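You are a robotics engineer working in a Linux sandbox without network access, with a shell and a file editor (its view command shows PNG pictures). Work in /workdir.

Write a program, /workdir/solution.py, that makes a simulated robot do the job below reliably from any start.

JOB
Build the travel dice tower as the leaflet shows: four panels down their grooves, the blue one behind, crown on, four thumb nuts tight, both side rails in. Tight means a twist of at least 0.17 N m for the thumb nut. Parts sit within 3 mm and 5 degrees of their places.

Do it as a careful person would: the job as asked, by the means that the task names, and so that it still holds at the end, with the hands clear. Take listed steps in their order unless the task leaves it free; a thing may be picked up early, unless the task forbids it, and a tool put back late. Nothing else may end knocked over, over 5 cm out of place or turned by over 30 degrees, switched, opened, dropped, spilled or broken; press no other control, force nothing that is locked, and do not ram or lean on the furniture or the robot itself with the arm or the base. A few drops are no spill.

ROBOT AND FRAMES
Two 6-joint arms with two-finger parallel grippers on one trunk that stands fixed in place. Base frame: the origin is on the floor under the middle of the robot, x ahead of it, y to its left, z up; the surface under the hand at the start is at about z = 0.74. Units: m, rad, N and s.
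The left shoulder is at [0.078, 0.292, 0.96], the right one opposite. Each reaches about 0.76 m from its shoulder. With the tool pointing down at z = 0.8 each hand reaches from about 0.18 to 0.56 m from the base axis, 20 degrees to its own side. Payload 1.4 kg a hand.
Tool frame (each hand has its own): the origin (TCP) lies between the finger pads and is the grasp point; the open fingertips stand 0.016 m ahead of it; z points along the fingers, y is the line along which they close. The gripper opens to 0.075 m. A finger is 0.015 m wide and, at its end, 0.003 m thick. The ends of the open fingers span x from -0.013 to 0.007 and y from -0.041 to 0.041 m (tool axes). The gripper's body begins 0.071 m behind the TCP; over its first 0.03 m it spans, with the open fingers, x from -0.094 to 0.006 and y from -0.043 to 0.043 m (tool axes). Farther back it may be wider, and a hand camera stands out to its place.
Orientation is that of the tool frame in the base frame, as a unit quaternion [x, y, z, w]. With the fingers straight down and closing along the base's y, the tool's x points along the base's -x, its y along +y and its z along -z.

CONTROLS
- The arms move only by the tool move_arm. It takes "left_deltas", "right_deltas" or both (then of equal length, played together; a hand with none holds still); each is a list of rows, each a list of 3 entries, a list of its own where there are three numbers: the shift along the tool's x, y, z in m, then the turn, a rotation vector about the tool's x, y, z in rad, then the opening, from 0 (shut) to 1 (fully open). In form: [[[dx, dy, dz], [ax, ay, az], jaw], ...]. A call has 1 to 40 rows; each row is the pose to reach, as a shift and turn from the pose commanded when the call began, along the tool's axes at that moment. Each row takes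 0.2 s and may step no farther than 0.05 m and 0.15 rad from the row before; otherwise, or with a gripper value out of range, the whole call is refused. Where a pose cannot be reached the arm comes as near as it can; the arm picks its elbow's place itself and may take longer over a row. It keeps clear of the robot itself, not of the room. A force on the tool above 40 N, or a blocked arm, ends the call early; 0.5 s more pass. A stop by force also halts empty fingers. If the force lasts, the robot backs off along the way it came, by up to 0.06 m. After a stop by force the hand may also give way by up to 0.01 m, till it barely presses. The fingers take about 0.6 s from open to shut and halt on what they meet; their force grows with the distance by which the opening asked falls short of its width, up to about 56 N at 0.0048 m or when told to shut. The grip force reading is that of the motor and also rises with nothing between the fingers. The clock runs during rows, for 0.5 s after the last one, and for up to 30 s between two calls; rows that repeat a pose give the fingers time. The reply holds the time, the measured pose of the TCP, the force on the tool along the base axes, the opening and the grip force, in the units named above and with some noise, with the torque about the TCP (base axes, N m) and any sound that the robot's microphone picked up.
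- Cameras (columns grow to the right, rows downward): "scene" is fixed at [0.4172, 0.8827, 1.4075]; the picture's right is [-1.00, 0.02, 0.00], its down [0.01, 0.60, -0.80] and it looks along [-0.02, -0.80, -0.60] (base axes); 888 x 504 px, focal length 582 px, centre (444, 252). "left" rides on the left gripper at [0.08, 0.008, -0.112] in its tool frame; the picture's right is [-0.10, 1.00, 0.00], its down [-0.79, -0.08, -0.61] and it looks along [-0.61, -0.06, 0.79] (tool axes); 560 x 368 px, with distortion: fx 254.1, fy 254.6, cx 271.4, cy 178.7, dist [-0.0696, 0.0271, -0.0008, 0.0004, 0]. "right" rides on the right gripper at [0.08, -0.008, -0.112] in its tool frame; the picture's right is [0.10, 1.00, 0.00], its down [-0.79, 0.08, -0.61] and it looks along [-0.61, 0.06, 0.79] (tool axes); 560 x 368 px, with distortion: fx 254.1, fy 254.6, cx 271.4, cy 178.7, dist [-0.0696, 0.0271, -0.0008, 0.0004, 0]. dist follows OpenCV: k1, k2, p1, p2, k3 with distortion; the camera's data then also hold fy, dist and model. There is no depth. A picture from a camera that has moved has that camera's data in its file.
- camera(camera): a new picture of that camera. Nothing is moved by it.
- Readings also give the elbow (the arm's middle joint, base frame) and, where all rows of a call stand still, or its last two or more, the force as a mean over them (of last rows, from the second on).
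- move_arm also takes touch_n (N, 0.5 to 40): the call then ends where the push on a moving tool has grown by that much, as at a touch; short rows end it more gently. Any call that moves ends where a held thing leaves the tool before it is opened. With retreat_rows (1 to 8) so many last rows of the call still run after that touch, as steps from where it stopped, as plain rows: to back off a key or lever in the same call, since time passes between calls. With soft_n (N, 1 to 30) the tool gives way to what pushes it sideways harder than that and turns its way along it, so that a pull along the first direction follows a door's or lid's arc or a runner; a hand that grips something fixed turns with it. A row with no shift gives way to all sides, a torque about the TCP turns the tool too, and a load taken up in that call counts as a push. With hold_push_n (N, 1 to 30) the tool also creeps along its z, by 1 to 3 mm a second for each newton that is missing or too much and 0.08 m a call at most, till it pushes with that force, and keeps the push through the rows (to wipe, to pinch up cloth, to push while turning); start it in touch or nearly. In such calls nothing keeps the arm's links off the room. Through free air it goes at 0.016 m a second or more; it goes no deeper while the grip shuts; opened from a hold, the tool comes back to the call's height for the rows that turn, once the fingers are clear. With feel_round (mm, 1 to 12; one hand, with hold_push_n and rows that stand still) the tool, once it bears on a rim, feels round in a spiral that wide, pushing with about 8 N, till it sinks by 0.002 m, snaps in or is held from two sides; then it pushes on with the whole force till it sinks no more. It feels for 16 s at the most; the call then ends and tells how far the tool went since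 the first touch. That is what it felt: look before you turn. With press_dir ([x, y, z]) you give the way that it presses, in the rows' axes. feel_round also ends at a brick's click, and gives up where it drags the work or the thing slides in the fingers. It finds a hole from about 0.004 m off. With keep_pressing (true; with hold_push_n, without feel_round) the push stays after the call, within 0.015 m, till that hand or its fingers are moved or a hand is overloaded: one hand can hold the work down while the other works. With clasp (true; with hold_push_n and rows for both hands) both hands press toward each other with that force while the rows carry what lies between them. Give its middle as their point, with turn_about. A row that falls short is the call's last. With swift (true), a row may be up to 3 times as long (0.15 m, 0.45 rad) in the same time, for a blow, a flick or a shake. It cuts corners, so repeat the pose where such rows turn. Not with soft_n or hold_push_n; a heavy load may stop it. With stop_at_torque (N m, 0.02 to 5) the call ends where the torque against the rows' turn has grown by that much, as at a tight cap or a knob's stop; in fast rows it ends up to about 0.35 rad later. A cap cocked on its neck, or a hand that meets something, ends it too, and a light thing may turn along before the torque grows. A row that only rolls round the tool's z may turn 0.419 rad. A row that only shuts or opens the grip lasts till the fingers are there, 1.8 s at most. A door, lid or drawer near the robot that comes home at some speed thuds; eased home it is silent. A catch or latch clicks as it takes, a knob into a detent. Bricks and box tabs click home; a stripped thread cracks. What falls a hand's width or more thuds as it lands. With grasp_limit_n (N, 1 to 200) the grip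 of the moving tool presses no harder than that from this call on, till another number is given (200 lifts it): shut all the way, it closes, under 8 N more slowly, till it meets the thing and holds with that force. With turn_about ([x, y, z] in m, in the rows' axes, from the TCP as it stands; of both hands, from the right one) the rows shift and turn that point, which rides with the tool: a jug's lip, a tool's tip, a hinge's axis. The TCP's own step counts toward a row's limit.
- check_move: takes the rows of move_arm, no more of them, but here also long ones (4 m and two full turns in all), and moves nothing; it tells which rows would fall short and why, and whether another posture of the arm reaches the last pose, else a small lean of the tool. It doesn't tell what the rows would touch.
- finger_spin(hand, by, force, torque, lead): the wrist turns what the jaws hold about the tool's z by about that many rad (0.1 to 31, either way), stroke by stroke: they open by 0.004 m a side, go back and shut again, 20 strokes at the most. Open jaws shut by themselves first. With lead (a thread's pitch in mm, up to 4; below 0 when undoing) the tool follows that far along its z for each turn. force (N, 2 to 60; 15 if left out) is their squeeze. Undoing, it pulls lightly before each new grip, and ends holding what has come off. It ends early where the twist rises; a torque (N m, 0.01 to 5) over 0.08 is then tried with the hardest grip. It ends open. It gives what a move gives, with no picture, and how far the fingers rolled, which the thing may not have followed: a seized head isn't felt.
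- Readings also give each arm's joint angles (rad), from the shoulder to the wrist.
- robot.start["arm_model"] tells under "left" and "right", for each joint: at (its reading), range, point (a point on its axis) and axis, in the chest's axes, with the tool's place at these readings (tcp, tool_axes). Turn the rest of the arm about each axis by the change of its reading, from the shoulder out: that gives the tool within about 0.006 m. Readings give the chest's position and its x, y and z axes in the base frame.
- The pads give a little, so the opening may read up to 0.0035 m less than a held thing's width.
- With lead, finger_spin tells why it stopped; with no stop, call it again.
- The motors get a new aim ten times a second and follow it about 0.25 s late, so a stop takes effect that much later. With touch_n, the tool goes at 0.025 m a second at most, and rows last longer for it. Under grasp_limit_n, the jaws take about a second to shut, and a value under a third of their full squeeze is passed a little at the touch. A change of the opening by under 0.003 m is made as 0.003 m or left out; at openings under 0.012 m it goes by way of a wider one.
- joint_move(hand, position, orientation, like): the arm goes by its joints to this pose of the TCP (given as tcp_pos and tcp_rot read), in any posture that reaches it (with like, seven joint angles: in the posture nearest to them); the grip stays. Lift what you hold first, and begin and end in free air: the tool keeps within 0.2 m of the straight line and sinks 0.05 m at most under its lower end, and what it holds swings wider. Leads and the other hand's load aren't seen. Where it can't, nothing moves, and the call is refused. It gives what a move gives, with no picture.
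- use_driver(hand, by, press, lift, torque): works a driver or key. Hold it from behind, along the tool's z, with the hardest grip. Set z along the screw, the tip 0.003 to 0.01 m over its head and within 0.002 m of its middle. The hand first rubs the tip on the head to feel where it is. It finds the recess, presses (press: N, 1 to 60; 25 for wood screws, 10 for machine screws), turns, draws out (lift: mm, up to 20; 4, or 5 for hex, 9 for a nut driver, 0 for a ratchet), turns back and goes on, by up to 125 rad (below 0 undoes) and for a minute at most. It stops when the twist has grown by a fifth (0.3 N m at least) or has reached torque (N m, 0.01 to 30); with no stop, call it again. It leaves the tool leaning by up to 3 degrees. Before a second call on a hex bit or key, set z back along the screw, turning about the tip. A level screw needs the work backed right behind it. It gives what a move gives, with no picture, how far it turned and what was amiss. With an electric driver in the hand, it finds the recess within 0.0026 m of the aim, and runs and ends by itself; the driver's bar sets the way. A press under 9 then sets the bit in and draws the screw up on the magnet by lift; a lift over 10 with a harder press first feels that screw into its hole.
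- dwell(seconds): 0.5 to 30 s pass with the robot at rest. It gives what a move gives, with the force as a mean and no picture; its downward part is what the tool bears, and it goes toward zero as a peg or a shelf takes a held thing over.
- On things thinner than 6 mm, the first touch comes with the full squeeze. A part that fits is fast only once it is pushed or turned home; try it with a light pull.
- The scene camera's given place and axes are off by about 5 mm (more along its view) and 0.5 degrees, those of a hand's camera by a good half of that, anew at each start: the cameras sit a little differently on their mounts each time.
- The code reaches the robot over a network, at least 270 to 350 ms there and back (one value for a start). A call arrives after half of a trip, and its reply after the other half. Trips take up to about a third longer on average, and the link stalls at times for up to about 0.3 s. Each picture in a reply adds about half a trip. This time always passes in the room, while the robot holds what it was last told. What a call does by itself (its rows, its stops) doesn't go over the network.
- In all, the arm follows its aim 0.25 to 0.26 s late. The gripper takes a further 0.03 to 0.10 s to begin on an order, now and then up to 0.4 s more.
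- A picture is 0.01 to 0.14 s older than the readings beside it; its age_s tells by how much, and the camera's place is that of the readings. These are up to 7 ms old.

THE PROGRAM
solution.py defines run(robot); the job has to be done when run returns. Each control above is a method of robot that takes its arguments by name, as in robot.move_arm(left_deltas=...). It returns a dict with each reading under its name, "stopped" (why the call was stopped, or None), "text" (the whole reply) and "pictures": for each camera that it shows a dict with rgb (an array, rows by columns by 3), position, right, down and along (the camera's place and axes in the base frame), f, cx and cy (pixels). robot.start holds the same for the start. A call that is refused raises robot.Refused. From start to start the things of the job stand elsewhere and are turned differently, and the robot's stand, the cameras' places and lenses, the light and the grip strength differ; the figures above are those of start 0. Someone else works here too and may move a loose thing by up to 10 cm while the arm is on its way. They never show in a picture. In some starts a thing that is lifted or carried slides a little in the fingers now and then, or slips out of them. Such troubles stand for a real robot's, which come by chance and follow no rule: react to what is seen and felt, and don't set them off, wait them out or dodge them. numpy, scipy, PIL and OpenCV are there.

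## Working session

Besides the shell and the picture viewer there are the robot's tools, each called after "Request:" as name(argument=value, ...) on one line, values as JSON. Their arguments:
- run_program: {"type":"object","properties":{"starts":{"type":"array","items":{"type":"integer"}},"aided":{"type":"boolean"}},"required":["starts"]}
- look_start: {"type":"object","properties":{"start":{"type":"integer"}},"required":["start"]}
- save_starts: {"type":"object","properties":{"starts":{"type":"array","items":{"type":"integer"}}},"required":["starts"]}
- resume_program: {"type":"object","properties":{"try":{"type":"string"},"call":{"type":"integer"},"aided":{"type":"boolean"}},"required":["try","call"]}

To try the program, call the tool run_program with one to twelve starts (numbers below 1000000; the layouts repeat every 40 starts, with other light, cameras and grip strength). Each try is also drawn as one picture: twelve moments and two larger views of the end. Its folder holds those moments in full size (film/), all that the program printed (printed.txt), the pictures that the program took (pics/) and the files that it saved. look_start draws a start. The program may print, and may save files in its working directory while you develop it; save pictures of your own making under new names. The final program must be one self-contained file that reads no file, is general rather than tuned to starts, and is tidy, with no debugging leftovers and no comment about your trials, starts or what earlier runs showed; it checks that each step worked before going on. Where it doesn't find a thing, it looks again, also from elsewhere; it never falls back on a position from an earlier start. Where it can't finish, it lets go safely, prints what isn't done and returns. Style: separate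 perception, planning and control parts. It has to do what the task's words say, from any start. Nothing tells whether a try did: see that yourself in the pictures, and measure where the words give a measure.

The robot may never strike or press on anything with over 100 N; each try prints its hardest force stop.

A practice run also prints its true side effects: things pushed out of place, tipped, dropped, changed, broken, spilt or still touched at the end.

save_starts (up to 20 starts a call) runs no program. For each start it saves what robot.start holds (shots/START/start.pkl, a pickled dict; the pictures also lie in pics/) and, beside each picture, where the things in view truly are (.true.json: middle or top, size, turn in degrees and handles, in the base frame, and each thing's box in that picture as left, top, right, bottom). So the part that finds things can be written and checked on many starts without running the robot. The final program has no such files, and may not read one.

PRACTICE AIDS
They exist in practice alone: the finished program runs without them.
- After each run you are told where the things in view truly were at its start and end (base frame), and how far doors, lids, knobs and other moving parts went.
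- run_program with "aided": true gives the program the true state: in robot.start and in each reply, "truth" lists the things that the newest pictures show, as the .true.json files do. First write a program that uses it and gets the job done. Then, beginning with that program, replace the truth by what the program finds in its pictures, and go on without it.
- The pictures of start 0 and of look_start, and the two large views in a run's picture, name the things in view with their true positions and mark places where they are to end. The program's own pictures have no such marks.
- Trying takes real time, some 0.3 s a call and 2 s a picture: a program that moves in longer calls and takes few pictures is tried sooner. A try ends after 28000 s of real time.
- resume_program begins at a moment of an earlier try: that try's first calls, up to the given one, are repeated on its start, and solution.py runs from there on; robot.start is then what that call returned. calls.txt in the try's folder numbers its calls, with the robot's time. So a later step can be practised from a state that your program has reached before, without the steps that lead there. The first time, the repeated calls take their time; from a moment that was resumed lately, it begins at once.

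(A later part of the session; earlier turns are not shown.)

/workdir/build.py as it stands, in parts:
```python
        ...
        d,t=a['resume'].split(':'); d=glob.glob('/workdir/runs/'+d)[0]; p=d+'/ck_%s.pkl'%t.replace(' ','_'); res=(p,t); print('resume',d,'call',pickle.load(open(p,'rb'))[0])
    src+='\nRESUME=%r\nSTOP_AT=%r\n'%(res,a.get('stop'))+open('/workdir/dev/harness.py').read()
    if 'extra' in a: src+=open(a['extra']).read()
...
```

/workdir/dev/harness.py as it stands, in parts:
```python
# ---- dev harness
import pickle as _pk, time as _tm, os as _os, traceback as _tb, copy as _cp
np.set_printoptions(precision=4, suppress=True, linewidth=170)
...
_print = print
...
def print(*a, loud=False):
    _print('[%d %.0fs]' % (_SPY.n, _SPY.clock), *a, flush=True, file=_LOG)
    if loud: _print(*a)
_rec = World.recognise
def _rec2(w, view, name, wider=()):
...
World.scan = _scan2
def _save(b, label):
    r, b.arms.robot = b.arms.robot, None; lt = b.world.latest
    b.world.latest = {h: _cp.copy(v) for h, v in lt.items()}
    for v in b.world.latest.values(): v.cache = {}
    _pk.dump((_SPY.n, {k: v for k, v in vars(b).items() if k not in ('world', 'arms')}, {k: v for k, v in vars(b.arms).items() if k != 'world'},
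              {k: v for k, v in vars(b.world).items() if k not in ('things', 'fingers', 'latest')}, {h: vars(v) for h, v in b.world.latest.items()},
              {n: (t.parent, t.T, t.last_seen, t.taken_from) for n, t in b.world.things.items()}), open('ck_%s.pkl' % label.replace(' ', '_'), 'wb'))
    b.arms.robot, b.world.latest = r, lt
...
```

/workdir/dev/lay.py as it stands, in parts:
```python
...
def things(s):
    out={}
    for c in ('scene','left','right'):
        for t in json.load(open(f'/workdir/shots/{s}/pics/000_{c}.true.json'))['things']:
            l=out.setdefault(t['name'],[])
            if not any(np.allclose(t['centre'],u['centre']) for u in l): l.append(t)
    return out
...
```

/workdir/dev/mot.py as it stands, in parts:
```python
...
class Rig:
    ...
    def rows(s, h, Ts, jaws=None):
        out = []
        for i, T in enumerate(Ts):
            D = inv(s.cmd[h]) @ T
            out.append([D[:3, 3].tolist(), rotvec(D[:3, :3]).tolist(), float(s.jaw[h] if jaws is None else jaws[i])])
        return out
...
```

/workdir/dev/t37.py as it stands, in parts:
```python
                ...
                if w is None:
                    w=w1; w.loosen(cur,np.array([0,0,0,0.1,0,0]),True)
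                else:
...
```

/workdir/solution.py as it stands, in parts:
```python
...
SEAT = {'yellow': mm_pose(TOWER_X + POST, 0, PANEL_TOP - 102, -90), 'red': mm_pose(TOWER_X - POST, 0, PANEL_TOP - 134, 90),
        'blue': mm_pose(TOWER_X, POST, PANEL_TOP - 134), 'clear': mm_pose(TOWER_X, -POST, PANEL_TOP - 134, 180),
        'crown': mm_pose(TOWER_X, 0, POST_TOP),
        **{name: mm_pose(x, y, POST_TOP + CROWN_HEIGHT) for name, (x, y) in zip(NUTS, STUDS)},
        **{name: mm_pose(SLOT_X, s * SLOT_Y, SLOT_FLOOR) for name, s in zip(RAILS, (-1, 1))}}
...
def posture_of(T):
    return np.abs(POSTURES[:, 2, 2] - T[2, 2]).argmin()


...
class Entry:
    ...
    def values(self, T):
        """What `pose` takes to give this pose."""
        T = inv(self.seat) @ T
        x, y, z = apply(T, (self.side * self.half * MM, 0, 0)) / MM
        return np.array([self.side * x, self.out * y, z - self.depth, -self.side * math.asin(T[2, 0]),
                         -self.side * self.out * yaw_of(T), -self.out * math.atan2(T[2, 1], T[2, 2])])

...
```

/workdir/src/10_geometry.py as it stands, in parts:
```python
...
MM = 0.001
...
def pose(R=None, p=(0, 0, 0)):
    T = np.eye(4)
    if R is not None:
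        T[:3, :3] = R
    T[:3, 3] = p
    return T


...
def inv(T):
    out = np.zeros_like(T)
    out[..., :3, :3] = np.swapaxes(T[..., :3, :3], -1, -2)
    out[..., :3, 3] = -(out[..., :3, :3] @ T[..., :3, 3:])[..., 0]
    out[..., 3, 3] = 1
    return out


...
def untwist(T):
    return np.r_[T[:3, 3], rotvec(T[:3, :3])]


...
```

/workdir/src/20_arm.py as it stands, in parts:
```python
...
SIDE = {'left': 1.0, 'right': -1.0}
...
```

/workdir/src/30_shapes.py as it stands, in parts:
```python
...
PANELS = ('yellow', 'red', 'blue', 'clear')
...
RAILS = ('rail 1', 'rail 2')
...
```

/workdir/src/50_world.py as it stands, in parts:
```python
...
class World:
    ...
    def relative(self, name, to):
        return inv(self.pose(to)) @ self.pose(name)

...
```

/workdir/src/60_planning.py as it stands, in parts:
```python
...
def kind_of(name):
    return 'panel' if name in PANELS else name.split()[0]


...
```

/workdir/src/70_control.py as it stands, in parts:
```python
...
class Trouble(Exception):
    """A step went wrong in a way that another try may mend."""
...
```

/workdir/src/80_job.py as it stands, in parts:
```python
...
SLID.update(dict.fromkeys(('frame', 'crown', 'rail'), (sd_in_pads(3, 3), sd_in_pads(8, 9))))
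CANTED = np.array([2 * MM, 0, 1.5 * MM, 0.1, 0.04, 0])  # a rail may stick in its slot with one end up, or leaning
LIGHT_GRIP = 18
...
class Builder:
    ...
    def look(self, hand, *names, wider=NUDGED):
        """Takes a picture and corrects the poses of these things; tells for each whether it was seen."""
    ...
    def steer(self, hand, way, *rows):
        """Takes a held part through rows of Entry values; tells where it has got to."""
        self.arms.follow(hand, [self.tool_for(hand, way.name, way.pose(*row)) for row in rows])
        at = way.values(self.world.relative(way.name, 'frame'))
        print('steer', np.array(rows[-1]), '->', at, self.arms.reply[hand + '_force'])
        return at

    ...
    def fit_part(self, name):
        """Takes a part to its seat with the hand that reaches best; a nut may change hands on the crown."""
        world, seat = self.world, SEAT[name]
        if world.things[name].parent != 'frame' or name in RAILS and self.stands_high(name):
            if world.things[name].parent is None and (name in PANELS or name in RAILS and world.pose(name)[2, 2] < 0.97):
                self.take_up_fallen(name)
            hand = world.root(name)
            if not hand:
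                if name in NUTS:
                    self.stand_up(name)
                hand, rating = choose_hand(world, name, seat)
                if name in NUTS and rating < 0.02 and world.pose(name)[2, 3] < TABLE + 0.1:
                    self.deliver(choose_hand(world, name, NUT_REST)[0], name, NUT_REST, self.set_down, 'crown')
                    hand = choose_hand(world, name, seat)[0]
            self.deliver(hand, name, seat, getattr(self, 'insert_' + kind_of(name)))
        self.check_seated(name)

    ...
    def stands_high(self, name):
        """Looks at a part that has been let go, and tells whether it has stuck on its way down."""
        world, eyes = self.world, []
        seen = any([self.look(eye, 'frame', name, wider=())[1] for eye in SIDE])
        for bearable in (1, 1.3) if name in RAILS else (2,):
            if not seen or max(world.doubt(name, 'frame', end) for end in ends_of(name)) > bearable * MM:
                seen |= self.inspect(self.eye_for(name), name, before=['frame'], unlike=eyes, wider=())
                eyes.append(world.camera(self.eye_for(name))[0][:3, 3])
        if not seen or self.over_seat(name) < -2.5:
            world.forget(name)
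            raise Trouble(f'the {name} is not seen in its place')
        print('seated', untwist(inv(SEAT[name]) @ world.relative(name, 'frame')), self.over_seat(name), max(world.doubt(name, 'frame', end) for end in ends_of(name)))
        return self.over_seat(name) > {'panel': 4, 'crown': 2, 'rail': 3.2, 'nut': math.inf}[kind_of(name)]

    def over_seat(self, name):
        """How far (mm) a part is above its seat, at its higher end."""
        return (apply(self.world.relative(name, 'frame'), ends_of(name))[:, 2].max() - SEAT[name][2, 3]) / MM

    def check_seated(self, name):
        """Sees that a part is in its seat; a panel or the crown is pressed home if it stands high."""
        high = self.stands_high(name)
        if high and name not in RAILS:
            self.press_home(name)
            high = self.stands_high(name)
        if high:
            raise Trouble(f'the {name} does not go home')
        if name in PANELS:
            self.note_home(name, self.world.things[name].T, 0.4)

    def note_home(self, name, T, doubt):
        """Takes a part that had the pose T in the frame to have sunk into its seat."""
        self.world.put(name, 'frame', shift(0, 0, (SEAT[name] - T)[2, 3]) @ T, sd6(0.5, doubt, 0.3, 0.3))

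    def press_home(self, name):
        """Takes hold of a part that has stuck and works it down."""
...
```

```bash
cd /workdir; sed -i 's/np.array(\[0,0,0,0.1,0,0\])/np.array([0,0,0,float(os.environ["SD"]),0,0])/' dev/t37.py; (SD=0.04 timeout 560 python dev/t37.py '034*' '033*' > /tmp/a.txt 2>&1 &  SD=0.055 timeout 560 python dev/t37.py '034*' '033*' > /tmp/b.txt 2>&1; wait); for f in a b; do echo $f; grep -E "x|[ -]([5-9]|[12][0-9])±" /tmp/$f.txt; done
```

```text
a
033_start160  x-0±2 -0±0 -0±0 d1.0 | 2±2 -1±1 d0.7
033_start168  x0±2 1±1 1±0 d0.7 | 0±2 -1±0 d1.0
034_start205  1±2 2±1 d0.8 | -6±1 -10±1 -9±1 -10±1 x-10±1 -10±1 d0.3 | 1±2 -0±1 d0.9
034_start217  11±1 x11±1 d1.2 | 1±1 1±0 d0.8
b
033_start160  13±1 x13±1 16±1 d1.1 | 2±2 1±1 d0.7
033_start168  15±1 20±1 20±0 d0.7 | 1±2 -1±0 d1.0
034_start205  2±2 2±1 d0.8 | -8±2 -12±0 -12±0 -12±0 x-12±0 -12±0 d0.3 | 1±2 -0±1 d0.9
034_start217  13±1 x12±1 d1.2 | 1±2 1±0 d0.8
```

```bash
cd /workdir; sed -i 's/            w=None; res=.*/            w=None; res=""; pics[:2]=pics[1::-1]/' dev/t37.py; (SD=0.04 timeout 560 python dev/t37.py '034*' '033*' > /tmp/a.txt 2>&1 &  SD=0.06 timeout 560 python dev/t37.py '034*' '033*' > /tmp/b.txt 2>&1; wait); for f in a b; do echo $f; grep -E "x|[ -]([5-9]|[12][0-9])±" /tmp/$f.txt; done; cat /tmp/a.txt | grep -o "d[0-9.]*" | sort | uniq -c | tr '\n' ' '
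```

```text
a
033_start160  -0±0 x-0±0 -0±0 d1.0 | 1±1 1±1 d0.5
034_start205  -1±0 -1±0 d0.9 | 0±1 x0±1 x0±1 x0±1 x0±1 1±0 d0.5 | -0±1 -0±1 d0.6
b
033_start160  -0±0 x-0±0 -0±0 d1.0 | 1±1 1±1 d0.5
034_start205  -1±0 -1±0 d0.9 | -12±1 -12±0 -13±0 -13±0 -14±0 -14±0 d0.3 | -0±1 -0±1 d0.6
      4 d0.4       9 d0.5      13 d0.6      12 d0.7       5 d0.8       2 d0.9       1 d1.0 
```

```bash
cd /workdir; cat > /tmp/e6.py <<'E'
from dev.ed import *
import re
sub(80, "1.5 * MM, 0.1, 0.04, 0])", "1.5 * MM, 0.06, 0.04, 0])")
sub(80, "self.look(eye, 'frame', name, wider=())[1] for eye in SIDE])", "self.look(eye, 'frame', name, wider=())[1] for eye in ('right', 'left')])")
sub(80, "        return self.over_seat(name) > {'panel': 4, 'crown': 2, 'rail': 3.2, 'nut': math.inf}[kind_of(name)]\n",
 "        leans = abs(world.relative(name, 'frame')[1, 2]) > 0.1\n        return leans or self.over_seat(name) > {'panel': 4, 'crown': 2, 'rail': 3.2, 'nut': math.inf}[kind_of(name)]\n")
cut(80, '        """Sees that a part is in its seat;', "        if name in PANELS:\n            self.note_home", '''        """Sees that a part is in its seat; a panel or the crown is pressed home if it has stuck."""
        stuck = self.has_stuck(name)
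        if stuck and name not in RAILS:
            try:
                self.press_home(name)
            except Trouble:
                if self.world.things[name].parent == 'frame':  # it wasn't there, so it may be down after all
                    self.note_home(name, self.world.things[name].T, 1.2)
                raise
            stuck = self.has_stuck(name)
        if stuck:
            raise Trouble(f'the {name} does not go home')
''')
s=open('/workdir/src/80_job.py').read().replace('stands_high','has_stuck'); open('/workdir/src/80_job.py','w').write(s)
E
python /tmp/e6.py; sed -n '/def has_stuck/,/def press_home/p' src/80_job.py; grep -n "print(" src/*.py | cut -c1-150
```

```text
    def has_stuck(self, name):
        """Looks at a part that has been let go, and tells whether it has stuck on its way down."""
        world, eyes = self.world, []
        seen = any([self.look(eye, 'frame', name, wider=())[1] for eye in ('right', 'left')])
        for bearable in (1, 1.3) if name in RAILS else (2,):
            if not seen or max(world.doubt(name, 'frame', end) for end in ends_of(name)) > bearable * MM:
                seen |= self.inspect(self.eye_for(name), name, before=['frame'], unlike=eyes, wider=())
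                eyes.append(world.camera(self.eye_for(name))[0][:3, 3])
        if not seen or self.over_seat(name) < -2.5:
            world.forget(name)
            raise Trouble(f'the {name} is not seen in its place')
        print('seated', untwist(inv(SEAT[name]) @ world.relative(name, 'frame')), self.over_seat(name), max(world.doubt(name, 'frame', end) for end in ends_of(name)))
        leans = abs(world.relative(name, 'frame')[1, 2]) > 0.1
        return leans or self.over_seat(name) > {'panel': 4, 'crown': 2, 'rail': 3.2, 'nut': math.inf}[kind_of(name)]

    def over_seat(self, name):
        """How far (mm) a part is above its seat, at its higher end."""
        return (apply(self.world.relative(name, 'frame'), ends_of(name))[:, 2].max() - SEAT[name][2, 3]) / MM

    def check_seated(self, name):
        """Sees that a part is in its seat; a panel or the crown is pressed home if it has stuck."""
        stuck = self.has_stuck(name)
        if stuck and name not in RAILS:
            try:
                self.press_home(name)
            except Trouble:
                if self.world.things[name].parent == 'frame':  # it wasn't there, so it may be down after all
                    self.note_home(name, self.world.things[name].T, 1.2)
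                raise
            stuck = self.has_stuck(name)
        if stuck:
            raise Trouble(f'the {name} does not go home')
        if name in PANELS:
            self.note_home(name, self.world.things[name].T, 0.4)

    def note_home(self, name, T, doubt):
        """Takes a part that had the pose T in the frame to have sunk into its seat."""
        self.world.put(name, 'frame', shift(0, 0, (SEAT[name] - T)[2, 3]) @ T, sd6(0.5, doubt, 0.3, 0.3))

    def press_home(self, name):
src/80_job.py:185:        print('gripped', name, world.opening[hand], untwist(inv(grip) @ world.relative(hand, name)))
src/80_job.py:237:            print('lift', untwist(inv(raised) @ world.pose(hand)), untwist(arms.lag[hand]), arms.reply[hand + '_force'])
src/80_job.py:239:        print('carried', untwist(inv(way[-1]) @ world.pose('frame')))
src/80_job.py:244:        print('down', untwist(inv(way[-1]) @ world.pose('frame')))
src/80_job.py:278:        print('watch', way.values(world.relative(name, 'frame')), 'doubt %.2f' % (1000 * doubt))
src/80_job.py:290:        print('entered', seen, off / MM)
src/80_job.py:311:        print('steer', np.array(rows[-1]), '->', at, self.arms.reply[hand + '_force'])
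src/80_job.py:371:        print('seated', untwist(inv(SEAT[name]) @ world.relative(name, 'frame')), self.over_seat(name), max(world.doubt(name, 'frame
src/80_job.py:533:            print('stroke', height, down, resists)
src/80_job.py:549:        print('twists', twists)
src/80_job.py:652:        print('postures', T is not None and posture_of(T), weight, rival, len(views))
src/80_job.py:751:                print(f'{title}: {trouble}', loud=True)
src/80_job.py:761:    print('Not done: ' + ', '.join(titles) if titles else 'The dice tower is built.', loud=True)
```

```bash
cd /workdir; cp -r src bak/src_034b; python - <<'E'
import re
p='/workdir/src/80_job.py'; s=open(p).read()
s=re.sub(r"^ *print\('(gripped|lift|carried|down|watch|entered|steer|seated|stroke|twists|postures)'.*\n",'',s,flags=re.M)
s=s.replace(', loud=True','')
s=s.replace("""        at = way.values(self.world.relative(way.name, 'frame'))
        return at
""","""        return way.values(self.world.relative(way.name, 'frame'))
""")
open(p,'w').write(s)
p='/workdir/dev/harness.py'; s=open(p).read()
s=s.replace("    if loud: _print(*a)\n","    if loud or _sys._getframe(1).f_code.co_name == 'insist': _print(*a)\n").replace("import pickle as _pk,","import sys as _sys, pickle as _pk,")
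s=s.replace("def _save(b, label):","""def _after(method, report):
    f = getattr(Builder, method)
    def g(b, *a, **k):
        r = f(b, *a, **k); print(*report(b, r, *a)); return r
    setattr(Builder, method, g)
_after('take', lambda b, r, hand, name, grip: ('gripped', name, b.world.opening[hand]))
_after('watch', lambda b, r, hand, way: ('watch', way.values(b.world.relative(way.name, 'frame')), 'doubt %.2f' % (1000 * r)))
_after('has_entered', lambda b, r, hand, way: ('entered', r, way.values(b.world.relative(way.name, 'frame'))))
_after('steer', lambda b, r, hand, way, *rows: ('steer', np.array(rows[-1]), '->', r, b.arms.reply[hand + '_force']))
_after('has_stuck', lambda b, r, name: ('seated', untwist(inv(SEAT[name]) @ b.world.relative(name, 'frame')), b.over_seat(name), r))
_after('tighten', lambda b, r, hand, *a: ('twists', r, b.arms.reply[hand + '_ft_torque']))
_after('study_nut', lambda b, r, name: ('postures', posture_of(b.world.pose(name))))
def _save(b, label):""")
open(p,'w').write(s)
E
python build.py final; grep -n "print(" solution.py; python -m pyflakes solution.py 2>&1 | head; awk 'length>125' solution.py | wc -l; awk 'length>135' solution.py | wc -l; wc solution.py; cat src/20_arm.py; sed -n 60,130p src/10_geometry.py
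```

```text
2633:                print(f'{title}: {trouble}')
2643:    print('Not done: ' + ', '.join(titles) if titles else 'The dice tower is built.')
python3.13: No module named pyflakes
14
4
  2643  16986 134559 solution.py


# ---------------------------------------------------------------------- arms

SIDE = {'left': 1.0, 'right': -1.0}
OTHER = {'left': 'right', 'right': 'left'}
OPENING = 0.075
JOINT_RANGE = np.array([[-2.583, 3.019], [-1.536, 2.059], [0.035, 3.054],
                        [-1.536, 1.536], [0.035, 3.107], [-2.059, 2.059]])
JOINT_AXIS = 'zyyyxz'
UPPER_ARM, FOREARM, STRAIGHT_ELBOW = 0.264, math.hypot(0.245, 0.06), math.atan2(0.06, 0.245)
DOWN = np.diag([-1.0, 1.0, -1.0, 1.0])
FLANGE = shift(-0.044, 0, -0.1663) @ DOWN
# link, mass and its middle in that link
MASSES = [(1, 1.5, (0, 0, 0.13)), (2, 1.0, (0.12, 0, 0.05)), (3, 0.45, (0, 0, -0.05)),
          (4, 0.4, (-0.02, 0, -0.01)), (5, 0.75, (-0.045, 0, -0.07))]


def joint_signs(hand):
    s = SIDE[hand]
    return np.array([-s, 1, 1, 1, s, s])


def shoulder(hand):
    return shift(0.06, 0.3 * SIDE[hand], 0.96)


def links(hand, q, base=None):
    """The six links' poses and the tool's, for one set of joint angles or a stack."""
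    a = (np.asarray(q) - [0, 0, math.pi / 2, math.pi / 2, math.pi / 2, 0]) * joint_signs(hand)
    steps = [(0, 0, 0), (0.02, 0, 0), (0, 0, 0.264), (0.245, 0, 0.06), (0, 0, -0.074), (0, 0, 0)]
    T, out = shoulder(hand) if base is None else base, []
    for k, step in enumerate(steps):
        T = T @ pose(None, step) @ turn(JOINT_AXIS[k], a[..., k])
        out.append(T)
    return out + [T @ FLANGE]


def joint_axes(hand, chain):
    return [s * T[..., :3, 'xyz'.index(axis)] for T, axis, s in zip(chain, JOINT_AXIS, joint_signs(hand))]


def gravity_torques(hand, q):
    chain = links(hand, q)
    axes = joint_axes(hand, chain)
    torque = np.zeros(np.shape(q))
    for link, mass, middle in MASSES:
        p = apply(chain[link], middle)
        for j in range(1, link + 1):
            d = p - chain[j][..., :3, 3]
            torque[..., j] += 9.81 * mass * (d[..., 0] * axes[j][..., 1] - d[..., 1] * axes[j][..., 0])
    return torque


def slack_of(q):
    """How much farther the arm could go (m) before it is stretched out or a joint is at its end."""
    span = np.sqrt(UPPER_ARM ** 2 + FOREARM ** 2 + 2 * UPPER_ARM * FOREARM * np.cos(q[..., 2] - STRAIGHT_ELBOW))
    room = np.minimum(q - JOINT_RANGE[:, 0], JOINT_RANGE[:, 1] - q).min(-1)
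    return np.minimum(UPPER_ARM + FOREARM - span, 0.15 * room)


def solve_joints(hand, T):
    """Joint angles for tool poses, and the reach that is left over (m; below 0: out of reach)."""
    s = SIDE[hand]
    w = (T @ inv(FLANGE))[..., :3, 3] - shoulder(hand)[:3, 3]
    swing = np.arctan2(w[..., 1], w[..., 0])
    M = turn('z', -swing) @ T @ DOWN
    pitch = np.arctan2(M[..., 0, 2], M[..., 2, 2])
    lean = np.arcsin(np.clip(-M[..., 1, 2], -1, 1))
    roll = np.arctan2(M[..., 1, 0], M[..., 1, 1])
    r = np.hypot(w[..., 0], w[..., 1]) - 0.02 + 0.074 * np.sin(pitch)
    h = w[..., 2] + 0.074 * np.cos(pitch)
    bend = np.arccos(np.clip((r * r + h * h - UPPER_ARM ** 2 - FOREARM ** 2) / (2 * UPPER_ARM * FOREARM), -1, 1))
    lift = np.arctan2(r, h) - np.arctan2(FOREARM * np.sin(bend), UPPER_ARM + FOREARM * np.cos(bend))
    elbow = bend + STRAIGHT_ELBOW
    q = np.stack([-s * swing, lift, elbow, pitch - lift - elbow + math.pi, math.pi / 2 + s * lean, s * roll], -1)
    return q, np.minimum(UPPER_ARM + FOREARM - np.hypot(r, h), slack_of(q))


def within_reach(hand, poses, solve=solve_joints):
    """These tool poses; any that is out of reach is tipped away from the shoulder, as little as will do."""
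    toward = poses[:, :3, 3] - shoulder(hand)[:3, 3]
    about = flat(*poses[:, :3, 3].T, np.arctan2(toward[:, 1], toward[:, 0]))
    tipped = about @ turn('y', -np.arange(0, 0.17, 0.01))[:, None] @ inv(about) @ poses
    return tipped[np.minimum(solve(hand, tipped)[1], 1.5 * MM).argmax(0), np.arange(len(poses))]


def hand_down(yaw, pitch):
    """A tool pointing down; with pitch > 0 its wrist leans toward its camera's side."""
    return turn('z', yaw) @ DOWN @ turn('y', -np.asarray(pitch))


def hand_balls(opening):
    """Balls (x, y, z, radius in the tool frame) that cover the gripper and its camera."""
    balls = []
    for s in (-1, 1):
        for x, out, z, r in [(1, 2, 13, 3), (-7, 2, 12, 3), (2, 3, 3, 4), (-10, 3, 3, 4), (0, 5, -12, 6),
                             (-17, 5, -12, 6), (0, 8, -32, 9), (-28, 8, -32, 9), (-2, 14, -55, 14), (-48, 12, -55, 13)]:
            balls.append((x, s * (opening / MM / 2 + out), z, r))
        balls += [(x, s * 27, -90, 21) for x in (-12, -44, -76)] + [(-87, s * y, -78, 11) for y in (12, 36)]
    balls += [(-12, 0, -90, 21), (-76, 0, -90, 21), (-44, 0, -125, 42), (-44, 0, -170, 42),
              (30, 0, -125, 16), (88, 0, -122, 33)]
    return np.array(balls) * MM


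def arm_balls(chain, tool_balls):
    """Middles and radii of balls over the whole arm, for a stack of link poses."""
    middles = [apply(chain[1], [(0, 0, z) for z in (0.16, 0.21, 0.264)]),
               apply(chain[2], [(x, 0, 0.06) for x in (0.06, 0.12, 0.18, 0.245)]),
               apply(chain[3], [(0.03, 0, -0.074), (-0.03, 0, -0.074)]),
               apply(chain[6], tool_balls[:, :3])]
    return np.concatenate(middles, -2), np.r_[np.full(9, 0.045), tool_balls[:, 3]]
    T[..., j, i] = np.sin(angle)
    T[..., i, j] = -np.sin(angle)
    return T


def flat(x, y, z, yaw):
    return shift(x, y, z) @ turn('z', yaw)


def yaw_of(T):
    return math.atan2(T[1, 0], T[0, 0])


def inv(T):
    out = np.zeros_like(T)
    out[..., :3, :3] = np.swapaxes(T[..., :3, :3], -1, -2)
    out[..., :3, 3] = -(out[..., :3, :3] @ T[..., :3, 3:])[..., 0]
    out[..., 3, 3] = 1
    return out


def apply(T, P):
    """Points (n, 3) moved by a pose or by a stack of poses."""
    P = np.asarray(P, float)
    return P @ np.swapaxes(T[..., :3, :3], -1, -2) + (T[..., None, :3, 3] if P.ndim > 1 else T[..., :3, 3])


def twist(x):
    return pose(rot(x[3:]), x[:3])


def untwist(T):
    return np.r_[T[:3, 3], rotvec(T[:3, :3])]


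def adjoint(T):
    R = T[:3, :3]
    return np.block([[R, np.cross(T[:3, 3], R.T).T], [np.zeros((3, 3)), R]])


def apart(A, B):
    """Distance and angle between two poses."""
    d = untwist(inv(A) @ B)
    return np.linalg.norm(d[:3]), np.linalg.norm(d[3:])


def between(A, B, count):
    """Poses on the straight way from A (left out) to B."""
    d = untwist(inv(A) @ B)
    return [A @ twist(d * k / count) for k in range(1, count + 1)]


def through(poses, step, angle):
    """Poses along straight ways from the first of these to the last, no farther apart than told."""
    way = []
    for A, B in zip(poses, poses[1:]):
        way += between(A, B, max(1, math.ceil(np.max(apart(A, B) / np.array([step, angle])))))
    return way


def wrap(angle, period=2 * math.pi):
    return (angle + period / 2) % period - period / 2


def ramp(x, low, high):
    return np.clip((x - low) / (high - low), 0, 1)


def lattice(*axes):
    return np.column_stack([a.ravel() for a in np.meshgrid(*axes, indexing='ij')]).astype(float)
```

```bash
cd /workdir; cat src/30_shapes.py; sed -n '398,590p' src/60_planning.py
```

```text
# ---------------------------------------------------------------------- shapes

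def box(x, y, z, T=None):
    """A box from its spans in mm, as (pose of its middle, half sizes)."""
    low, high = np.sort(np.array([x, y, z], float) * MM).T
    middle = pose(None, (low + high) / 2)
    return (middle if T is None else T @ middle), (high - low) / 2


class Solid:
    """A union of boxes."""

    def __init__(self, boxes):
        self.boxes = list(boxes)
        self.into = inv(np.array([b[0] for b in self.boxes]).reshape(-1, 4, 4))
        self.half = np.array([b[1] for b in self.boxes]).reshape(-1, 1, 3)

    def placed(self, T):
        return [(T @ middle, half) for middle, half in self.boxes]

    def distance(self, P):
        d = np.abs(apply(self.into, P.reshape(-1, 3))) - self.half
        d = np.linalg.norm(np.maximum(d, 0), axis=2) + np.minimum(d.max(2), 0)
        return d.min(0, initial=1.0).reshape(P.shape[:-1])

    def hides(self, eye, P):
        origin = apply(self.into, eye[None])
        way = apply(self.into, P) - origin
        way[np.abs(way) < 1e-9] = 1e-9
        half = self.half - 0.05 * MM
        a, b = (-half - origin) / way, (half - origin) / way
        enter, leave = np.minimum(a, b).max(2), np.maximum(a, b).min(2)
        end = 1 - 0.4 * MM / np.linalg.norm(P - eye, axis=1)
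        return ((enter < leave) & (enter < end) & (leave > 0)).any(0)


class Shape(Solid):
    """A solid with what a camera sees of it: points on its edges, and patches of known colour.

    Lines, rings and rods are in mm. `core` boxes hide things but show no edges of their own.
    """

    def __init__(self, boxes=(), core=(), lines=(), rings=(), rods=(), patches=(), step=3.0):
        super().__init__(list(boxes) + list(core))
        self.step, self.rods = step * MM, np.array(rods, float) * MM
        self.patches = [(colour, np.asarray(P, float) * MM, gain) for colour, P, gain in patches]
        edges = [self._box_edge(T, half, axis, u, v) for T, half in boxes
                 for axis in range(3) for u in (-1, 1) for v in (-1, 1)]
        for line in lines:
            line = np.array(line, float) * MM
            edges += [self._line(a, b) for a, b in zip(line, line[1:])]
        for x, y, z, radius in rings:
            t = np.linspace(0, 2 * math.pi, max(10, int(6 * radius / step)), endpoint=False)
            edges.append((np.column_stack([x + radius * np.cos(t), y + radius * np.sin(t), z + 0 * t]) * MM,
                          np.column_stack([-np.sin(t), np.cos(t), 0 * t])))
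        self.points, self.tangents = (np.vstack(a) for a in zip(*edges))
        self.corners = lattice(*zip(self.points.min(0), self.points.max(0)))
        self.middle = self.corners.mean(0)
        self.extent = self.corners[-1] - self.middle
        self.radius = np.linalg.norm(self.extent)

    def _line(self, a, b):
        length = np.linalg.norm(b - a)
        n = max(2, int(length / self.step))
        return a + np.outer((np.arange(n) + 0.5) / n, b - a), np.tile((b - a) / length, (n, 1))

    def _box_edge(self, T, half, axis, u, v):
        """One edge of a box, without the stretches where another box goes on flush."""
        i, j = (axis + 1) % 3, (axis + 2) % 3
        U, V, along = u * T[:3, i], v * T[:3, j], T[:3, axis] * half[axis]
        middle = T[:3, 3] + U * half[i] + V * half[j]
        P, D = self._line(middle - along, middle + along)
        beside, above, across = (self.distance(P + 0.2 * MM * d) < 0 for d in (U - V, V - U, U + V))
        real = ~(beside | above | across) | ((beside ^ above) & across)
        return P[real], D[real]

    def edges(self, eye):
        """Edge points and their directions, with the rods' outlines as seen from the eye."""
        P, D = [self.points], [self.tangents]
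        for x, y, radius, low, high in self.rods:
            toward = math.atan2(eye[1] - y, eye[0] - x)
            graze = math.acos(min(1, radius / max(math.hypot(eye[0] - x, eye[1] - y), 1e-6)))
            for a in (toward - graze, toward + graze):
                u, v = x + radius * math.cos(a), y + radius * math.sin(a)
                points, tangents = self._line(np.array([u, v, low]), np.array([u, v, high]))
                P.append(points)
                D.append(tangents)
        return np.vstack(P), np.vstack(D)


# The kit's measures in mm. Every part has its origin under its middle; the frame's x points to the felt.
TOWER_X, POST, POST_TOP, STUD_TOP, BASE_TOP, PANEL_TOP = -54.4, 45.0, 152.5, 172.5, 16.5, 152.0
SLOT_X, SLOT_Y, SLOT_FLOOR, STAND_TOP = 53.0, 45.1, 11.0, 26.0
PANEL_HALF, CROWN_HALF, CROWN_HEIGHT, CROWN_HOLE = 39.5, 59.0, 12.0, 31.0
NUT_RADIUS, NUT_HEIGHT, NUT_TRAVEL, RAIL_HALF, RAIL_HEIGHT, TRAY_FLOOR = 11.55, 15.0, 6.0, 48.0, 30.0, 6.0
STUDS = [(TOWER_X + u * POST, v * POST) for u in (-1, 1) for v in (-1, 1)]
PANELS = ('yellow', 'red', 'blue', 'clear')
NUTS = ('nut 1', 'nut 2', 'nut 3', 'nut 4')
RAILS = ('rail 1', 'rail 2')
FITTINGS = ('crown',) + NUTS + RAILS
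BASES = ('frame', 'stand', 'tray')
PANEL_HEIGHT = {'yellow': 102.0, 'red': 134.0, 'blue': 134.0, 'clear': 134.0}
PANEL_RAMP = {'yellow': 44.2, 'red': 107.5}


def mm_pose(x, y, z, degrees=0):
    return flat(x * MM, y * MM, z * MM, math.radians(degrees))


IN_STAND = {'yellow': mm_pose(-58, -30, 8) @ turn('x', 0.035), 'red': mm_pose(58, 55, 8) @ turn('x', 0.035),
            'blue': mm_pose(-58, 55, 8), 'clear': mm_pose(58, -30, 8)}
SEAT = {'yellow': mm_pose(TOWER_X + POST, 0, PANEL_TOP - 102, -90), 'red': mm_pose(TOWER_X - POST, 0, PANEL_TOP - 134, 90),
        'blue': mm_pose(TOWER_X, POST, PANEL_TOP - 134), 'clear': mm_pose(TOWER_X, -POST, PANEL_TOP - 134, 180),
        'crown': mm_pose(TOWER_X, 0, POST_TOP),
        **{name: mm_pose(x, y, POST_TOP + CROWN_HEIGHT) for name, (x, y) in zip(NUTS, STUDS)},
        **{name: mm_pose(SLOT_X, s * SLOT_Y, SLOT_FLOOR) for name, s in zip(RAILS, (-1, 1))}}
NUT_REST = mm_pose(TOWER_X + POST, 0, POST_TOP + CROWN_HEIGHT)
# The ways in which a nut comes to rest: upright, leaning on its boss and rim, on its rim, upside down.
POSTURES = np.array([np.eye(4), mm_pose(-5.9, 0, 4.6) @ turn('y', 0.715), mm_pose(-9, 0, NUT_RADIUS) @ turn('y', math.pi / 2),
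                     mm_pose(0, 0, NUT_HEIGHT) @ turn('y', math.pi)])
TILTED = (1, 2)


def posture_of(T):
    return np.abs(POSTURES[:, 2, 2] - T[2, 2]).argmin()


def level(T):
    """The level pose under a thing at rest; for a tilted nut, x runs along the nut's axis."""
    return T @ inv(POSTURES[posture_of(T)])


def leanings(name, shape):
    """Poses in which a panel, a rail or the crown may have come down: on any edge, at any slant."""
    slants = np.arange(16 if name in PANEL_RAMP else 5) * math.pi / 8
    return grounded(shape, (turn('x', slants)[:, None] @ turn('y', np.array([0, math.pi / 2]))).reshape(-1, 4, 4))


def grounded(shape, turns):
    """A shape's poses when it is turned so, with its middle over the origin and its lowest point at its height."""
    T = turns @ pose(None, -shape.middle)
    return shift(0, 0, -apply(T, shape.points)[..., 2].min(1)) @ T


def end_for_end(shape):
    """The turn that changes a plain part's head for its foot."""
    return pose(None, shape.middle) @ turn('y', math.pi) @ pose(None, -shape.middle)


def span(low, high, count):
    return np.linspace(low, high, count)


def frame_shape(fitted=()):
    """The frame; `fitted` holds boxes of parts that hide some of it."""
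    top = (SLOT_FLOOR, BASE_TOP)
    boxes = [box((-120, 120), (-68.1, 68.1), (0, SLOT_FLOOR)), box((-120, 4.5), (-68.1, 68.1), top),
             box((101.5, 120), (-68.1, 68.1), top), box((4.5, 101.5), (-39.6, 39.6), top),
             box((4.5, 101.5), (50.7, 68.1), top), box((4.5, 101.5), (-50.7, -68.1), top),
             box((105.1, 114.8), (-49.8, 49.8), (BASE_TOP, 39.8)),
             box((-85, 0), (-33.3, 33.3), (-4, 0), mm_pose(-14.2, 0, 18.0) @ turn('y', 0.33))]
    for u, v in itertools.product((-1, 1), repeat=2):
        post = mm_pose(TOWER_X + u * POST, v * POST, 0)
        for x, y, z in [((-5, 10), (-5, 10), POST_TOP), ((-10, -5), (3, 10), POST_TOP),
                        ((3, 10), (-10, -5), POST_TOP), ((-10, -3), (-10, -3), POST_TOP)] + [((-3, 3), (-10, -5), 50)] * (u > 0):
            boxes.append(box(u * np.array(x), v * np.array(y), (BASE_TOP, z), post))
    felt = [(105.1, -38.1, 18.5), (-6.8, -38.1, 18.5), (-6.8, 38.1, 18.5), (105.1, 38.1, 18.5)]
    posts = np.vstack([lattice([x - 10.5, x + 10.5], [y + 5 * np.sign(y)], span(40, 150, 3)) for x, y in STUDS])
    studs = [box((x - 2.1, x + 2.1), (y - 2.1, y + 2.1), (POST_TOP, STUD_TOP - 1)) for x, y in STUDS]
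    return Shape(boxes, core=studs + list(fitted), lines=[felt], rings=[(x, y, STUD_TOP, 1.6) for x, y in STUDS],
                 rods=[(x, y, 3.05, POST_TOP + 2, STUD_TOP - 3) for x, y in STUDS],
                 patches=[('green', lattice(span(5, 98, 6), span(-31, 31, 5), [19]), 0.5),
                          ('green', lattice(span(5, 115, 6), [-52, 52], [19]), -0.3),
                          ('wood', posts, 0.05)])


def panel_boxes(name, T=None):
    T = np.eye(4) if T is None else T
    boxes = [box((-PANEL_HALF, PANEL_HALF), (-2.5, 2.5), (0, PANEL_HEIGHT[name]), T)]
    if name in PANEL_RAMP:
        boxes.append(box((-33, 33), (-53, 1), (-3.5, 0), T @ mm_pose(0, -2.5, PANEL_RAMP[name]) @ turn('x', 0.418)))
    return boxes


def panel_faces(name):
    return lattice(span(-33, 33, 5), [0], span(25, PANEL_HEIGHT[name] - 4, 6))


def panel_shape(name):
    return Shape(panel_boxes(name), patches=[(name, panel_faces(name), 0.3)] * (name != 'clear'), step=2.5)


def stand_shape(filled=()):
    """The stand; while it is looked for, with the coloured panels that it holds."""
    boxes, patches = [box((-115, 115), (-85, 85), (0, STAND_TOP))], []
    for name in filled:
        boxes += panel_boxes(name, IN_STAND[name])
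        patches.append((name, apply(IN_STAND[name], panel_faces(name) * MM) / MM, 0.25))
    slots = [apply(IN_STAND[name], np.array([(-40.5, y, 18), (40.5, y, 18)]) * MM) / MM
             for name in PANELS for y in (-3.2, 3.2)]
    return Shape(boxes, lines=slots, patches=patches)


def tray_shape():
    wall = (TRAY_FLOOR, 13)
    boxes = [box((-140, 140), (-107.5, 107.5), (0, TRAY_FLOOR))]
    for s in (-1, 1):
        boxes += [box((s * 140, s * 134), (-107.5, 107.5), wall), box((-134, 134), (s * 107.5, s * 101.5), wall)]

    def rim(x, y, z):
        return np.vstack([lattice(span(-x, x, 7), [-y, y], [z]), lattice([-x, x], span(-y, y, 6), [z])])
    return Shape(boxes, patches=[('wood', rim(124, 91, 6.5), -0.4), ('plain', rim(152, 120, 0.5), -0.4)], step=4)


def crown_shape():
    o, i, z = CROWN_HALF, CROWN_HOLE, (0, CROWN_HEIGHT)
    boxes = [box((s * o, s * i), (-o, o), z) for s in (-1, 1)] + [box((-i, i), (s * o, s * i), z) for s in (-1, 1)]
    top = lattice(span(-52, 52, 8), span(-52, 52, 8), [CROWN_HEIGHT - 2])
    return Shape(boxes, rings=[(u * POST, v * POST, CROWN_HEIGHT, 3.4) for u in (-1, 1) for v in (-1, 1)],
                 patches=[('brown', top[np.abs(top[:, :2]).max(1) > 35], 0.2)], step=2.5)


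def nut_shape():
    core = [box((-10.9, 10.9), (-2.9, 2.9), (3.3, NUT_HEIGHT - 0.1), turn('z', k * math.pi / 6)) for k in range(6)]
    core += [box((-6.2, 6.2), (-2.6, 2.6), (0.1, 3.3), turn('z', k * math.pi / 4)) for k in range(4)]
    t = np.arange(8) * math.pi / 4

    def ring(radius, z):
        return np.column_stack([radius * np.cos(t), radius * np.sin(t), np.full(8, z)])
    return Shape(core=core, rods=[(0, 0, NUT_RADIUS, 4, NUT_HEIGHT - 1)], step=1.5,
                 rings=[(0, 0, NUT_HEIGHT, NUT_RADIUS), (0, 0, NUT_HEIGHT, 3.1), (0, 0, 3.2, NUT_RADIUS), (0, 0, 0, 7), (0, 0, 0, 3.1)],
                 patches=[('brass', np.vstack([ring(7, 13), ring(7, 8)]), 0.6), ('brass', ring(22, 0), -0.2)])


def rail_shape():
    faces = lattice(span(-44, 44, 6), [0], [10, 18, 26])
    ends = lattice([-53, 53], [-2, 2], [10, 18, 26])
    return Shape([box((-RAIL_HALF, RAIL_HALF), (-5, 5), (0, RAIL_HEIGHT))], step=2,
                 patches=[('brown', faces, 0.4), ('brown', ends, -0.12)])


def finger_shape():
    """The outline of the fully open fingers as the hand's own camera sees it."""
    lines = [[(-14.7, 37.5, 5), (-37.55, 37.5, -30)], [(4.89, 38.37, 16), (4.89, 39.57, 16)],
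             [(4.89, 41.57, 11), (6, 44.35, -10), (6, 47.22, -18), (8, 53.42, -38)]]
    return Shape(lines=[np.array(line) * (1, s, 1) for line in lines for s in (-1, 1)], step=1)


def gripper_boxes(opening, T):
    """Boxes that hide what lies behind a gripper from the other hand's camera."""
    half = opening / MM / 2
    boxes = [box((-96, 10), (-48, 48), (-68, -210), T), box((10, 115), (-25, 25), (-92, -150), T)]
    for s in (-1, 1):
        for x, out, z in [((-14, 7), 6, (0, 17)), ((-26, 7), 10, (-16, 0)), ((-42, 9), 18, (-38, -16)), ((-60, 11), 30, (-68, -38))]:
            boxes.append(box(x, (s * (half - 0.5), s * (half + out)), z, T))
    return boxes


def gripper_hulls(opening):
    """Corners of convex pieces that cover the gripper in its own camera's picture."""
    tip = [(5, 0, 16), (5, 4, 16), (-10, 0, 13), (-15, 0, 5), (6, 8, -12), (-26, 0, -12)]
    root = [(6, 8, -12), (-26, 0, -12), (-55, 0, -56), (10, 0, -64), (10, 30, -64), (8, 17, -38)]
    fingers = [(np.array(piece) + (0, opening / MM / 2, 0)) * (1, s, 1) for piece in (tip, root) for s in (-1, 1)]
    return [P * MM for P in fingers + [lattice([-94, -30, 12], [-60, 0, 60], [-62, -100])]]

def choose_tumble(world, name):
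    """The hand, the grip and the tool's pose over the tray that leave a fallen nut most nearly upright and in reach."""
    T, pitches, yaws = world.pose(name), np.arange(-0.7, 0.85, 0.1), np.arange(12) * math.pi / 6
    takes = level(T) @ shift(0, 0, MM) @ nut_grip(*lattice(yaws[::6 if posture_of(T) in TILTED else 1], pitches).T)
    spots = apply(world.pose('tray'), lattice(span(-90, 90, 5), span(-60, 60, 3), [TRAY_FLOOR + 2]) * MM)
    spots = spots[world.solid(set(FITTINGS) - {name}).distance(spots) > 30 * MM]
    leaves = (shift(*spots.T)[:, None] @ nut_grip(*lattice(yaws, pitches).T)).reshape(-1, 4, 4)
    upright, options = np.minimum((inv(takes) @ T)[:, :3, 2] @ leaves[:, 2, :3].T, 0.95), []
    for hand in SIDE:
        rating = rate_pickups(world, hand, name, leaves)
        scope = np.repeat((rating.reshape(-1, len(pitches)) > 5 * MM).mean(1), len(pitches))
        spare = np.minimum(rate_pickups(world, hand, name, takes)[:, None], rating)
        score = (upright + 0.4 * scope + 10 * np.minimum(spare, 0.02) - 9 * (spare < 3 * MM)
                 + 10 * world.whim * world.rng.random(spare.shape))
        take, leave = np.unravel_index(score.argmax(), score.shape)
        if score.max() > -2:
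            options.append((score.max(), hand, inv(T) @ takes[take], leaves[leave]))
    return max(options, key=lambda option: option[0], default=(0, None, None, None))[1:]


SLANTS = np.array([0, -0.3, 0.3, -0.55, 0.55])
SLANTED = shift(0, 0, 4.5 * MM) @ turn('x', SLANTS) @ shift(0, 0, -4.5 * MM)


def straddles(shape, G, opening):
    """Whether the fingers are clear of a part at these tool poses in its axes."""
    balls = hand_balls(opening)
    return (shape.distance(apply(G, balls[:, :3])) - balls[:, 3]).min(1) > MM


def face_grips(world, name):
    """Tool poses at which the pads lie on the faces of a fallen panel, all round its rim, or of a rail."""
    shape = world.things[name].shape
    if name in RAILS:
        return np.concatenate([grips_for(name)[0], end_for_end(shape) @ grips_for(name)[0]])
    top = PANEL_HEIGHT[name] - 8
    rim = np.vstack([lattice(span(-31, 31, 5), [0], [8, top]), lattice([-31, 31], [0], span(8, top, 7)[1:-1])]) * MM
    G = (shift(*rim.T)[:, None] @ hand_down(*lattice([0, math.pi], np.arange(32) * math.pi / 16).T)).reshape(-1, 4, 4)
    G = G[(shape.distance(apply(G, (0, 0, -0.03))) > 0) & (shape.distance(apply(G, (-0.003, 0, 0.008))) < 0)]
    return G[straddles(shape, G, WIDTH['panel'] + 0.4 * MARGIN['panel'])]


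def cross_grips(world, name):
    """Tool poses at which the pads lie on the edges of a rail that is on its side."""
    lying = grounded(world.things[name].shape, turn('x', np.array([math.pi / 2]) * np.sign(world.pose(name)[2, 1])))[0]
    x, yaw, pitch = lattice([-0.032, -0.02, 0.02, 0.032], [0, math.pi], np.arange(-0.9, 1.15, 0.1)).T
    return inv(lying) @ shift(x, 0, -2 * MM) @ nut_grip(yaw, pitch)


def head_first(world, name, grip):
    """A grip on a fallen part; one without a ramp is taken to have its head where the hand comes from."""
    return end_for_end(world.things[name].shape) @ grip if name not in PANEL_RAMP and grip[2, 2] > 0 else grip


def rate_for_tower(world, hand, name, grip):
    """How well a hand gets a panel or a rail into its seat with this grip."""
    grip, frame = head_first(world, name, grip), world.pose('frame')
    if grip[2, 2] > 0.01 or name in PANELS and grip[2, 3] < 0.06:
        return -1.0
    rating, plans = rate_plans(world, hand, name, SEAT[name], frame[None], grip)
    if rating[0] > 0:
        way = plans[0][1]
        lowest = shift(0, 0, shortfall(world, way, grip) * MM) @ frame @ way.seat @ grip
        rating = np.minimum(rating, rate_pickups(world, hand, name, lowest[None]) + 0.02)
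    return rating[0]


def rate_pinches(world, hand, name, G):
    """For grips on a fallen part: how well each can be taken, and the slant of the tool that it needs."""
    tools, width = (G @ SLANTED[:, None]).reshape(-1, 4, 4), width_of(name, G[0])
    rating = np.minimum(rate_pickups(world, hand, name, world.pose(name) @ tools, width), 0.03)
    rating[~straddles(world.things[name].shape, tools, width + MARGIN[kind_of(name)])] = -1
    rating = rating.reshape(len(SLANTS), -1) * (1 - np.abs(SLANTS))[:, None]
    return rating.max(0), SLANTED[rating.argmax(0)]


def places_to_stand(world, name, count=80):
    """Poses in the open in which a part stays up: a rail on its end, a panel on a long edge or on foot and ramp."""
    shape, rng, side = world.things[name].shape, world.rng, SIDE[fitter_of(name)]
    others, frame = Solid(world.solid(set(world.things) - {name}).boxes + surroundings(world).boxes), world.solid(['frame'])
    turns = [turn('y', s * math.pi / 2) @ turn('z', s * 0.133 * (name in PANEL_RAMP)) for s in (-1, 1)]
    if name in PANEL_RAMP:
        turns += [turn('x', math.atan2(PANEL_RAMP[name] - 24.7, 47))] * 2
    places, rests, store = [], grounded(shape, np.array(turns)), world.pose(store_of(name))
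    for _ in range(30 * count):
        x, y = store[:2, 3] + rng.uniform((-0.15, -0.35), (0.2, 0.2)) * (1, side)
        T = flat(x, y, 0, rng.uniform(0, 2 * math.pi)) @ rng.choice(rests)
        P = apply(T, shape.points[::5])
        levels = world.ground(name, P[P[:, 2] < 4 * MM])
        if (levels.min() == levels.max() < TABLE + 0.03 and P[:, 0].min() > world.table_edge + 0.03
                and others.distance(P + (0, 0, levels[0] + 0.02)).min() > 0.015
                and frame.distance(P + (0, 0, levels[0])).min() > 0.015):
            places.append(shift(0, 0, levels[0] + MM) @ T)
        if len(places) == count:
            break
    return places


def choose_rescue(world, name):
    """For a fallen part: a hand, a grip and its slant; and, unless that does for the tower, where to set it down."""
    G, fitter, options = face_grips(world, name), fitter_of(name), []
    takes = cross_grips(world, name) if name in RAILS and abs(world.pose(name)[2, 1]) > 0.7 else G
    fit = np.array([rate_for_tower(world, fitter, name, grip) for grip in G])
    pinches = {hand: rate_pinches(world, hand, name, takes) for hand in SIDE}
    if takes is G:
        direct = np.minimum(pinches[fitter][0], fit) * (1 + 30 * world.whim * world.rng.random(len(G)))
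        if direct.max() > 4 * MM:
            return fitter, G[direct.argmax()], pinches[fitter][1][direct.argmax()], None
    for T in places_to_stand(world, name):
        onward = np.minimum(rate_pickups(world, fitter, name, T @ G[fit > 0]), fit[fit > 0]).max(initial=-1)
        for hand, (rating, slants) in pinches.items():
            usable = np.flatnonzero(rating > 0)
            spare = np.minimum(rate_pickups(world, hand, name, T @ takes[usable], width_of(name, takes[0])), rating[usable])
            if spare.max(initial=0) > 2 * MM:
                g = usable[spare.argmax()]
                options.append((2 * spare.max() + onward + (onward > 4 * MM), hand, takes[g], slants[g], T @ takes[g]))
    return max(options, key=lambda option: option[0], default=(0, None, None, None, None))[1:]


# ---------------------------------------------------------------------- the frame's place

FRAME_RIM = np.vstack([lattice(span(-120, 120, 13), [-68, 68], [8]), lattice([-120, 120], span(-68, 68, 8), [8])]) * MM


def frame_room(world, frames):
    """The free space round the frame's base at these poses."""
    return world.solid(('stand', 'tray') + FITTINGS).distance(apply(frames, FRAME_RIM)).min(-1)


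def rate_frames(world, frames):
    """The reach left over in the hardest step of the job, for these poses of the frame."""
    ratings = [rate_plans(world, fitter_of(name), name, SEAT[name], frames)[0] for name in PANELS + ('crown',) + RAILS]
    for name in NUTS:
        left, right = (rate_turning(world, hand, frames @ SEAT[name]).max((1, 2)) for hand in SIDE)
        ratings.append(np.minimum(np.maximum(left - 0.005, right), 0.025 + 0.1 * np.clip(right, 0, 0.03)))
    return np.min(ratings, 0) + 0.1 * np.mean(ratings, 0)


def choose_frame_place(world):
    """A place between stand and tray, near the table's edge, from which all steps are in reach."""
    middle = (world.pose('stand')[1, 3] + world.pose('tray')[1, 3]) / 2
    back, y, yaw = lattice([0, 0.03], middle + np.arange(-0.04, 0.07, 0.012), np.radians(np.arange(-120, -59, 10))).T
    frames = flat(0 * y, y, TABLE, yaw)
    frames[:, 0, 3] = max(world.table_edge + 4 * MM, 0.225) + back - apply(frames, FRAME_RIM)[..., 0].min(1)
    room = frame_room(world, frames)
    frames = frames[room >= min(15 * MM, np.sort(room)[-5])]
    return frames[rate_frames(world, frames).argmax()]


def frame_way(world, goal):
    """Poses that take the frame to the goal: to a spot with room, round, and on."""
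    start = world.pose('frame')
    a, b = (np.array([T[0, 3], T[1, 3], yaw_of(T)]) for T in (start, goal))
    b[2] = a[2] + wrap(b[2] - a[2])
    middle = (world.pose('stand')[1, 3] + world.pose('tray')[1, 3]) / 2
    spots = lattice(world.table_edge + np.arange(0.11, 0.3, 0.02), middle + np.arange(-0.03, 0.05, 0.006))
    spots = spots[spots[:, 0] > 0.3]
    best = -np.inf, None
    for stations in [[a, b]] + [[a, (*spot, a[2] + lead * (b[2] - a[2])), (*spot, b[2] - 0.15 * (b[2] - a[2])), b]
                                for spot in spots for lead in (0, 0.3)]:
        legs = [np.linspace(p, r, int(np.linalg.norm((r - p) * (1, 1, 0.12)) / 0.01) + 2)[1:]
                for p, r in zip(np.array(stations), np.array(stations)[1:])]
        x, y, yaw = np.vstack(legs).T
        frames = flat(x, y, TABLE, yaw)
        room = np.minimum(frame_room(world, frames), apply(frames, FRAME_RIM)[..., 0].min(1) - max(world.table_edge - 0.02, 0.2))
        score = -np.sum(ramp(-room, -0.025, 0.01) ** 3) - 0.02 * len(frames) - 1.0 * x.max()
        best = max(best, (score, frames), key=lambda entry: entry[0])
    return best[1]


def choose_frame_grip(world, way):
    """The hand and the grip on a post that take the frame farthest along its way, and how far."""
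    G, cost = grips_for('frame')
    balls = hand_balls(WIDTH['frame'] + MARGIN['frame'])
    clear = (world.things['frame'].shape.distance(apply(G, balls[:, :3])) - balls[:, 3]).min(1) > 4 * MM
    G, cost, options = G[clear], cost[clear] + world.whim * world.rng.random(clear.sum()), []
    poses = np.concatenate([world.pose('frame')[None], way])
    for hand in SIDE:
        room = Room(world, hand, ['frame'], WIDTH['frame'], partner=False)
        q, slack = world.joints_for(hand, shift(0, 0, 0.02) @ poses[:, None] @ G)
        for g in np.flatnonzero((slack[0] > SPARE_REACH) & (rate_pickups(world, hand, 'frame', poses[0] @ G) > 5 * MM)):
            fine = (slack[:, g] > SPARE_REACH) & (room.gaps(q[:, g]) > 0.015)
            count = int(np.argmin(np.r_[fine, False])) - 1
            options += [(count / (1 + 30 * cost[g]), hand, G[g], count)] * (count > 0)
    return max(options, key=lambda option: option[0], default=(0, None, None, 0))[1:]
```

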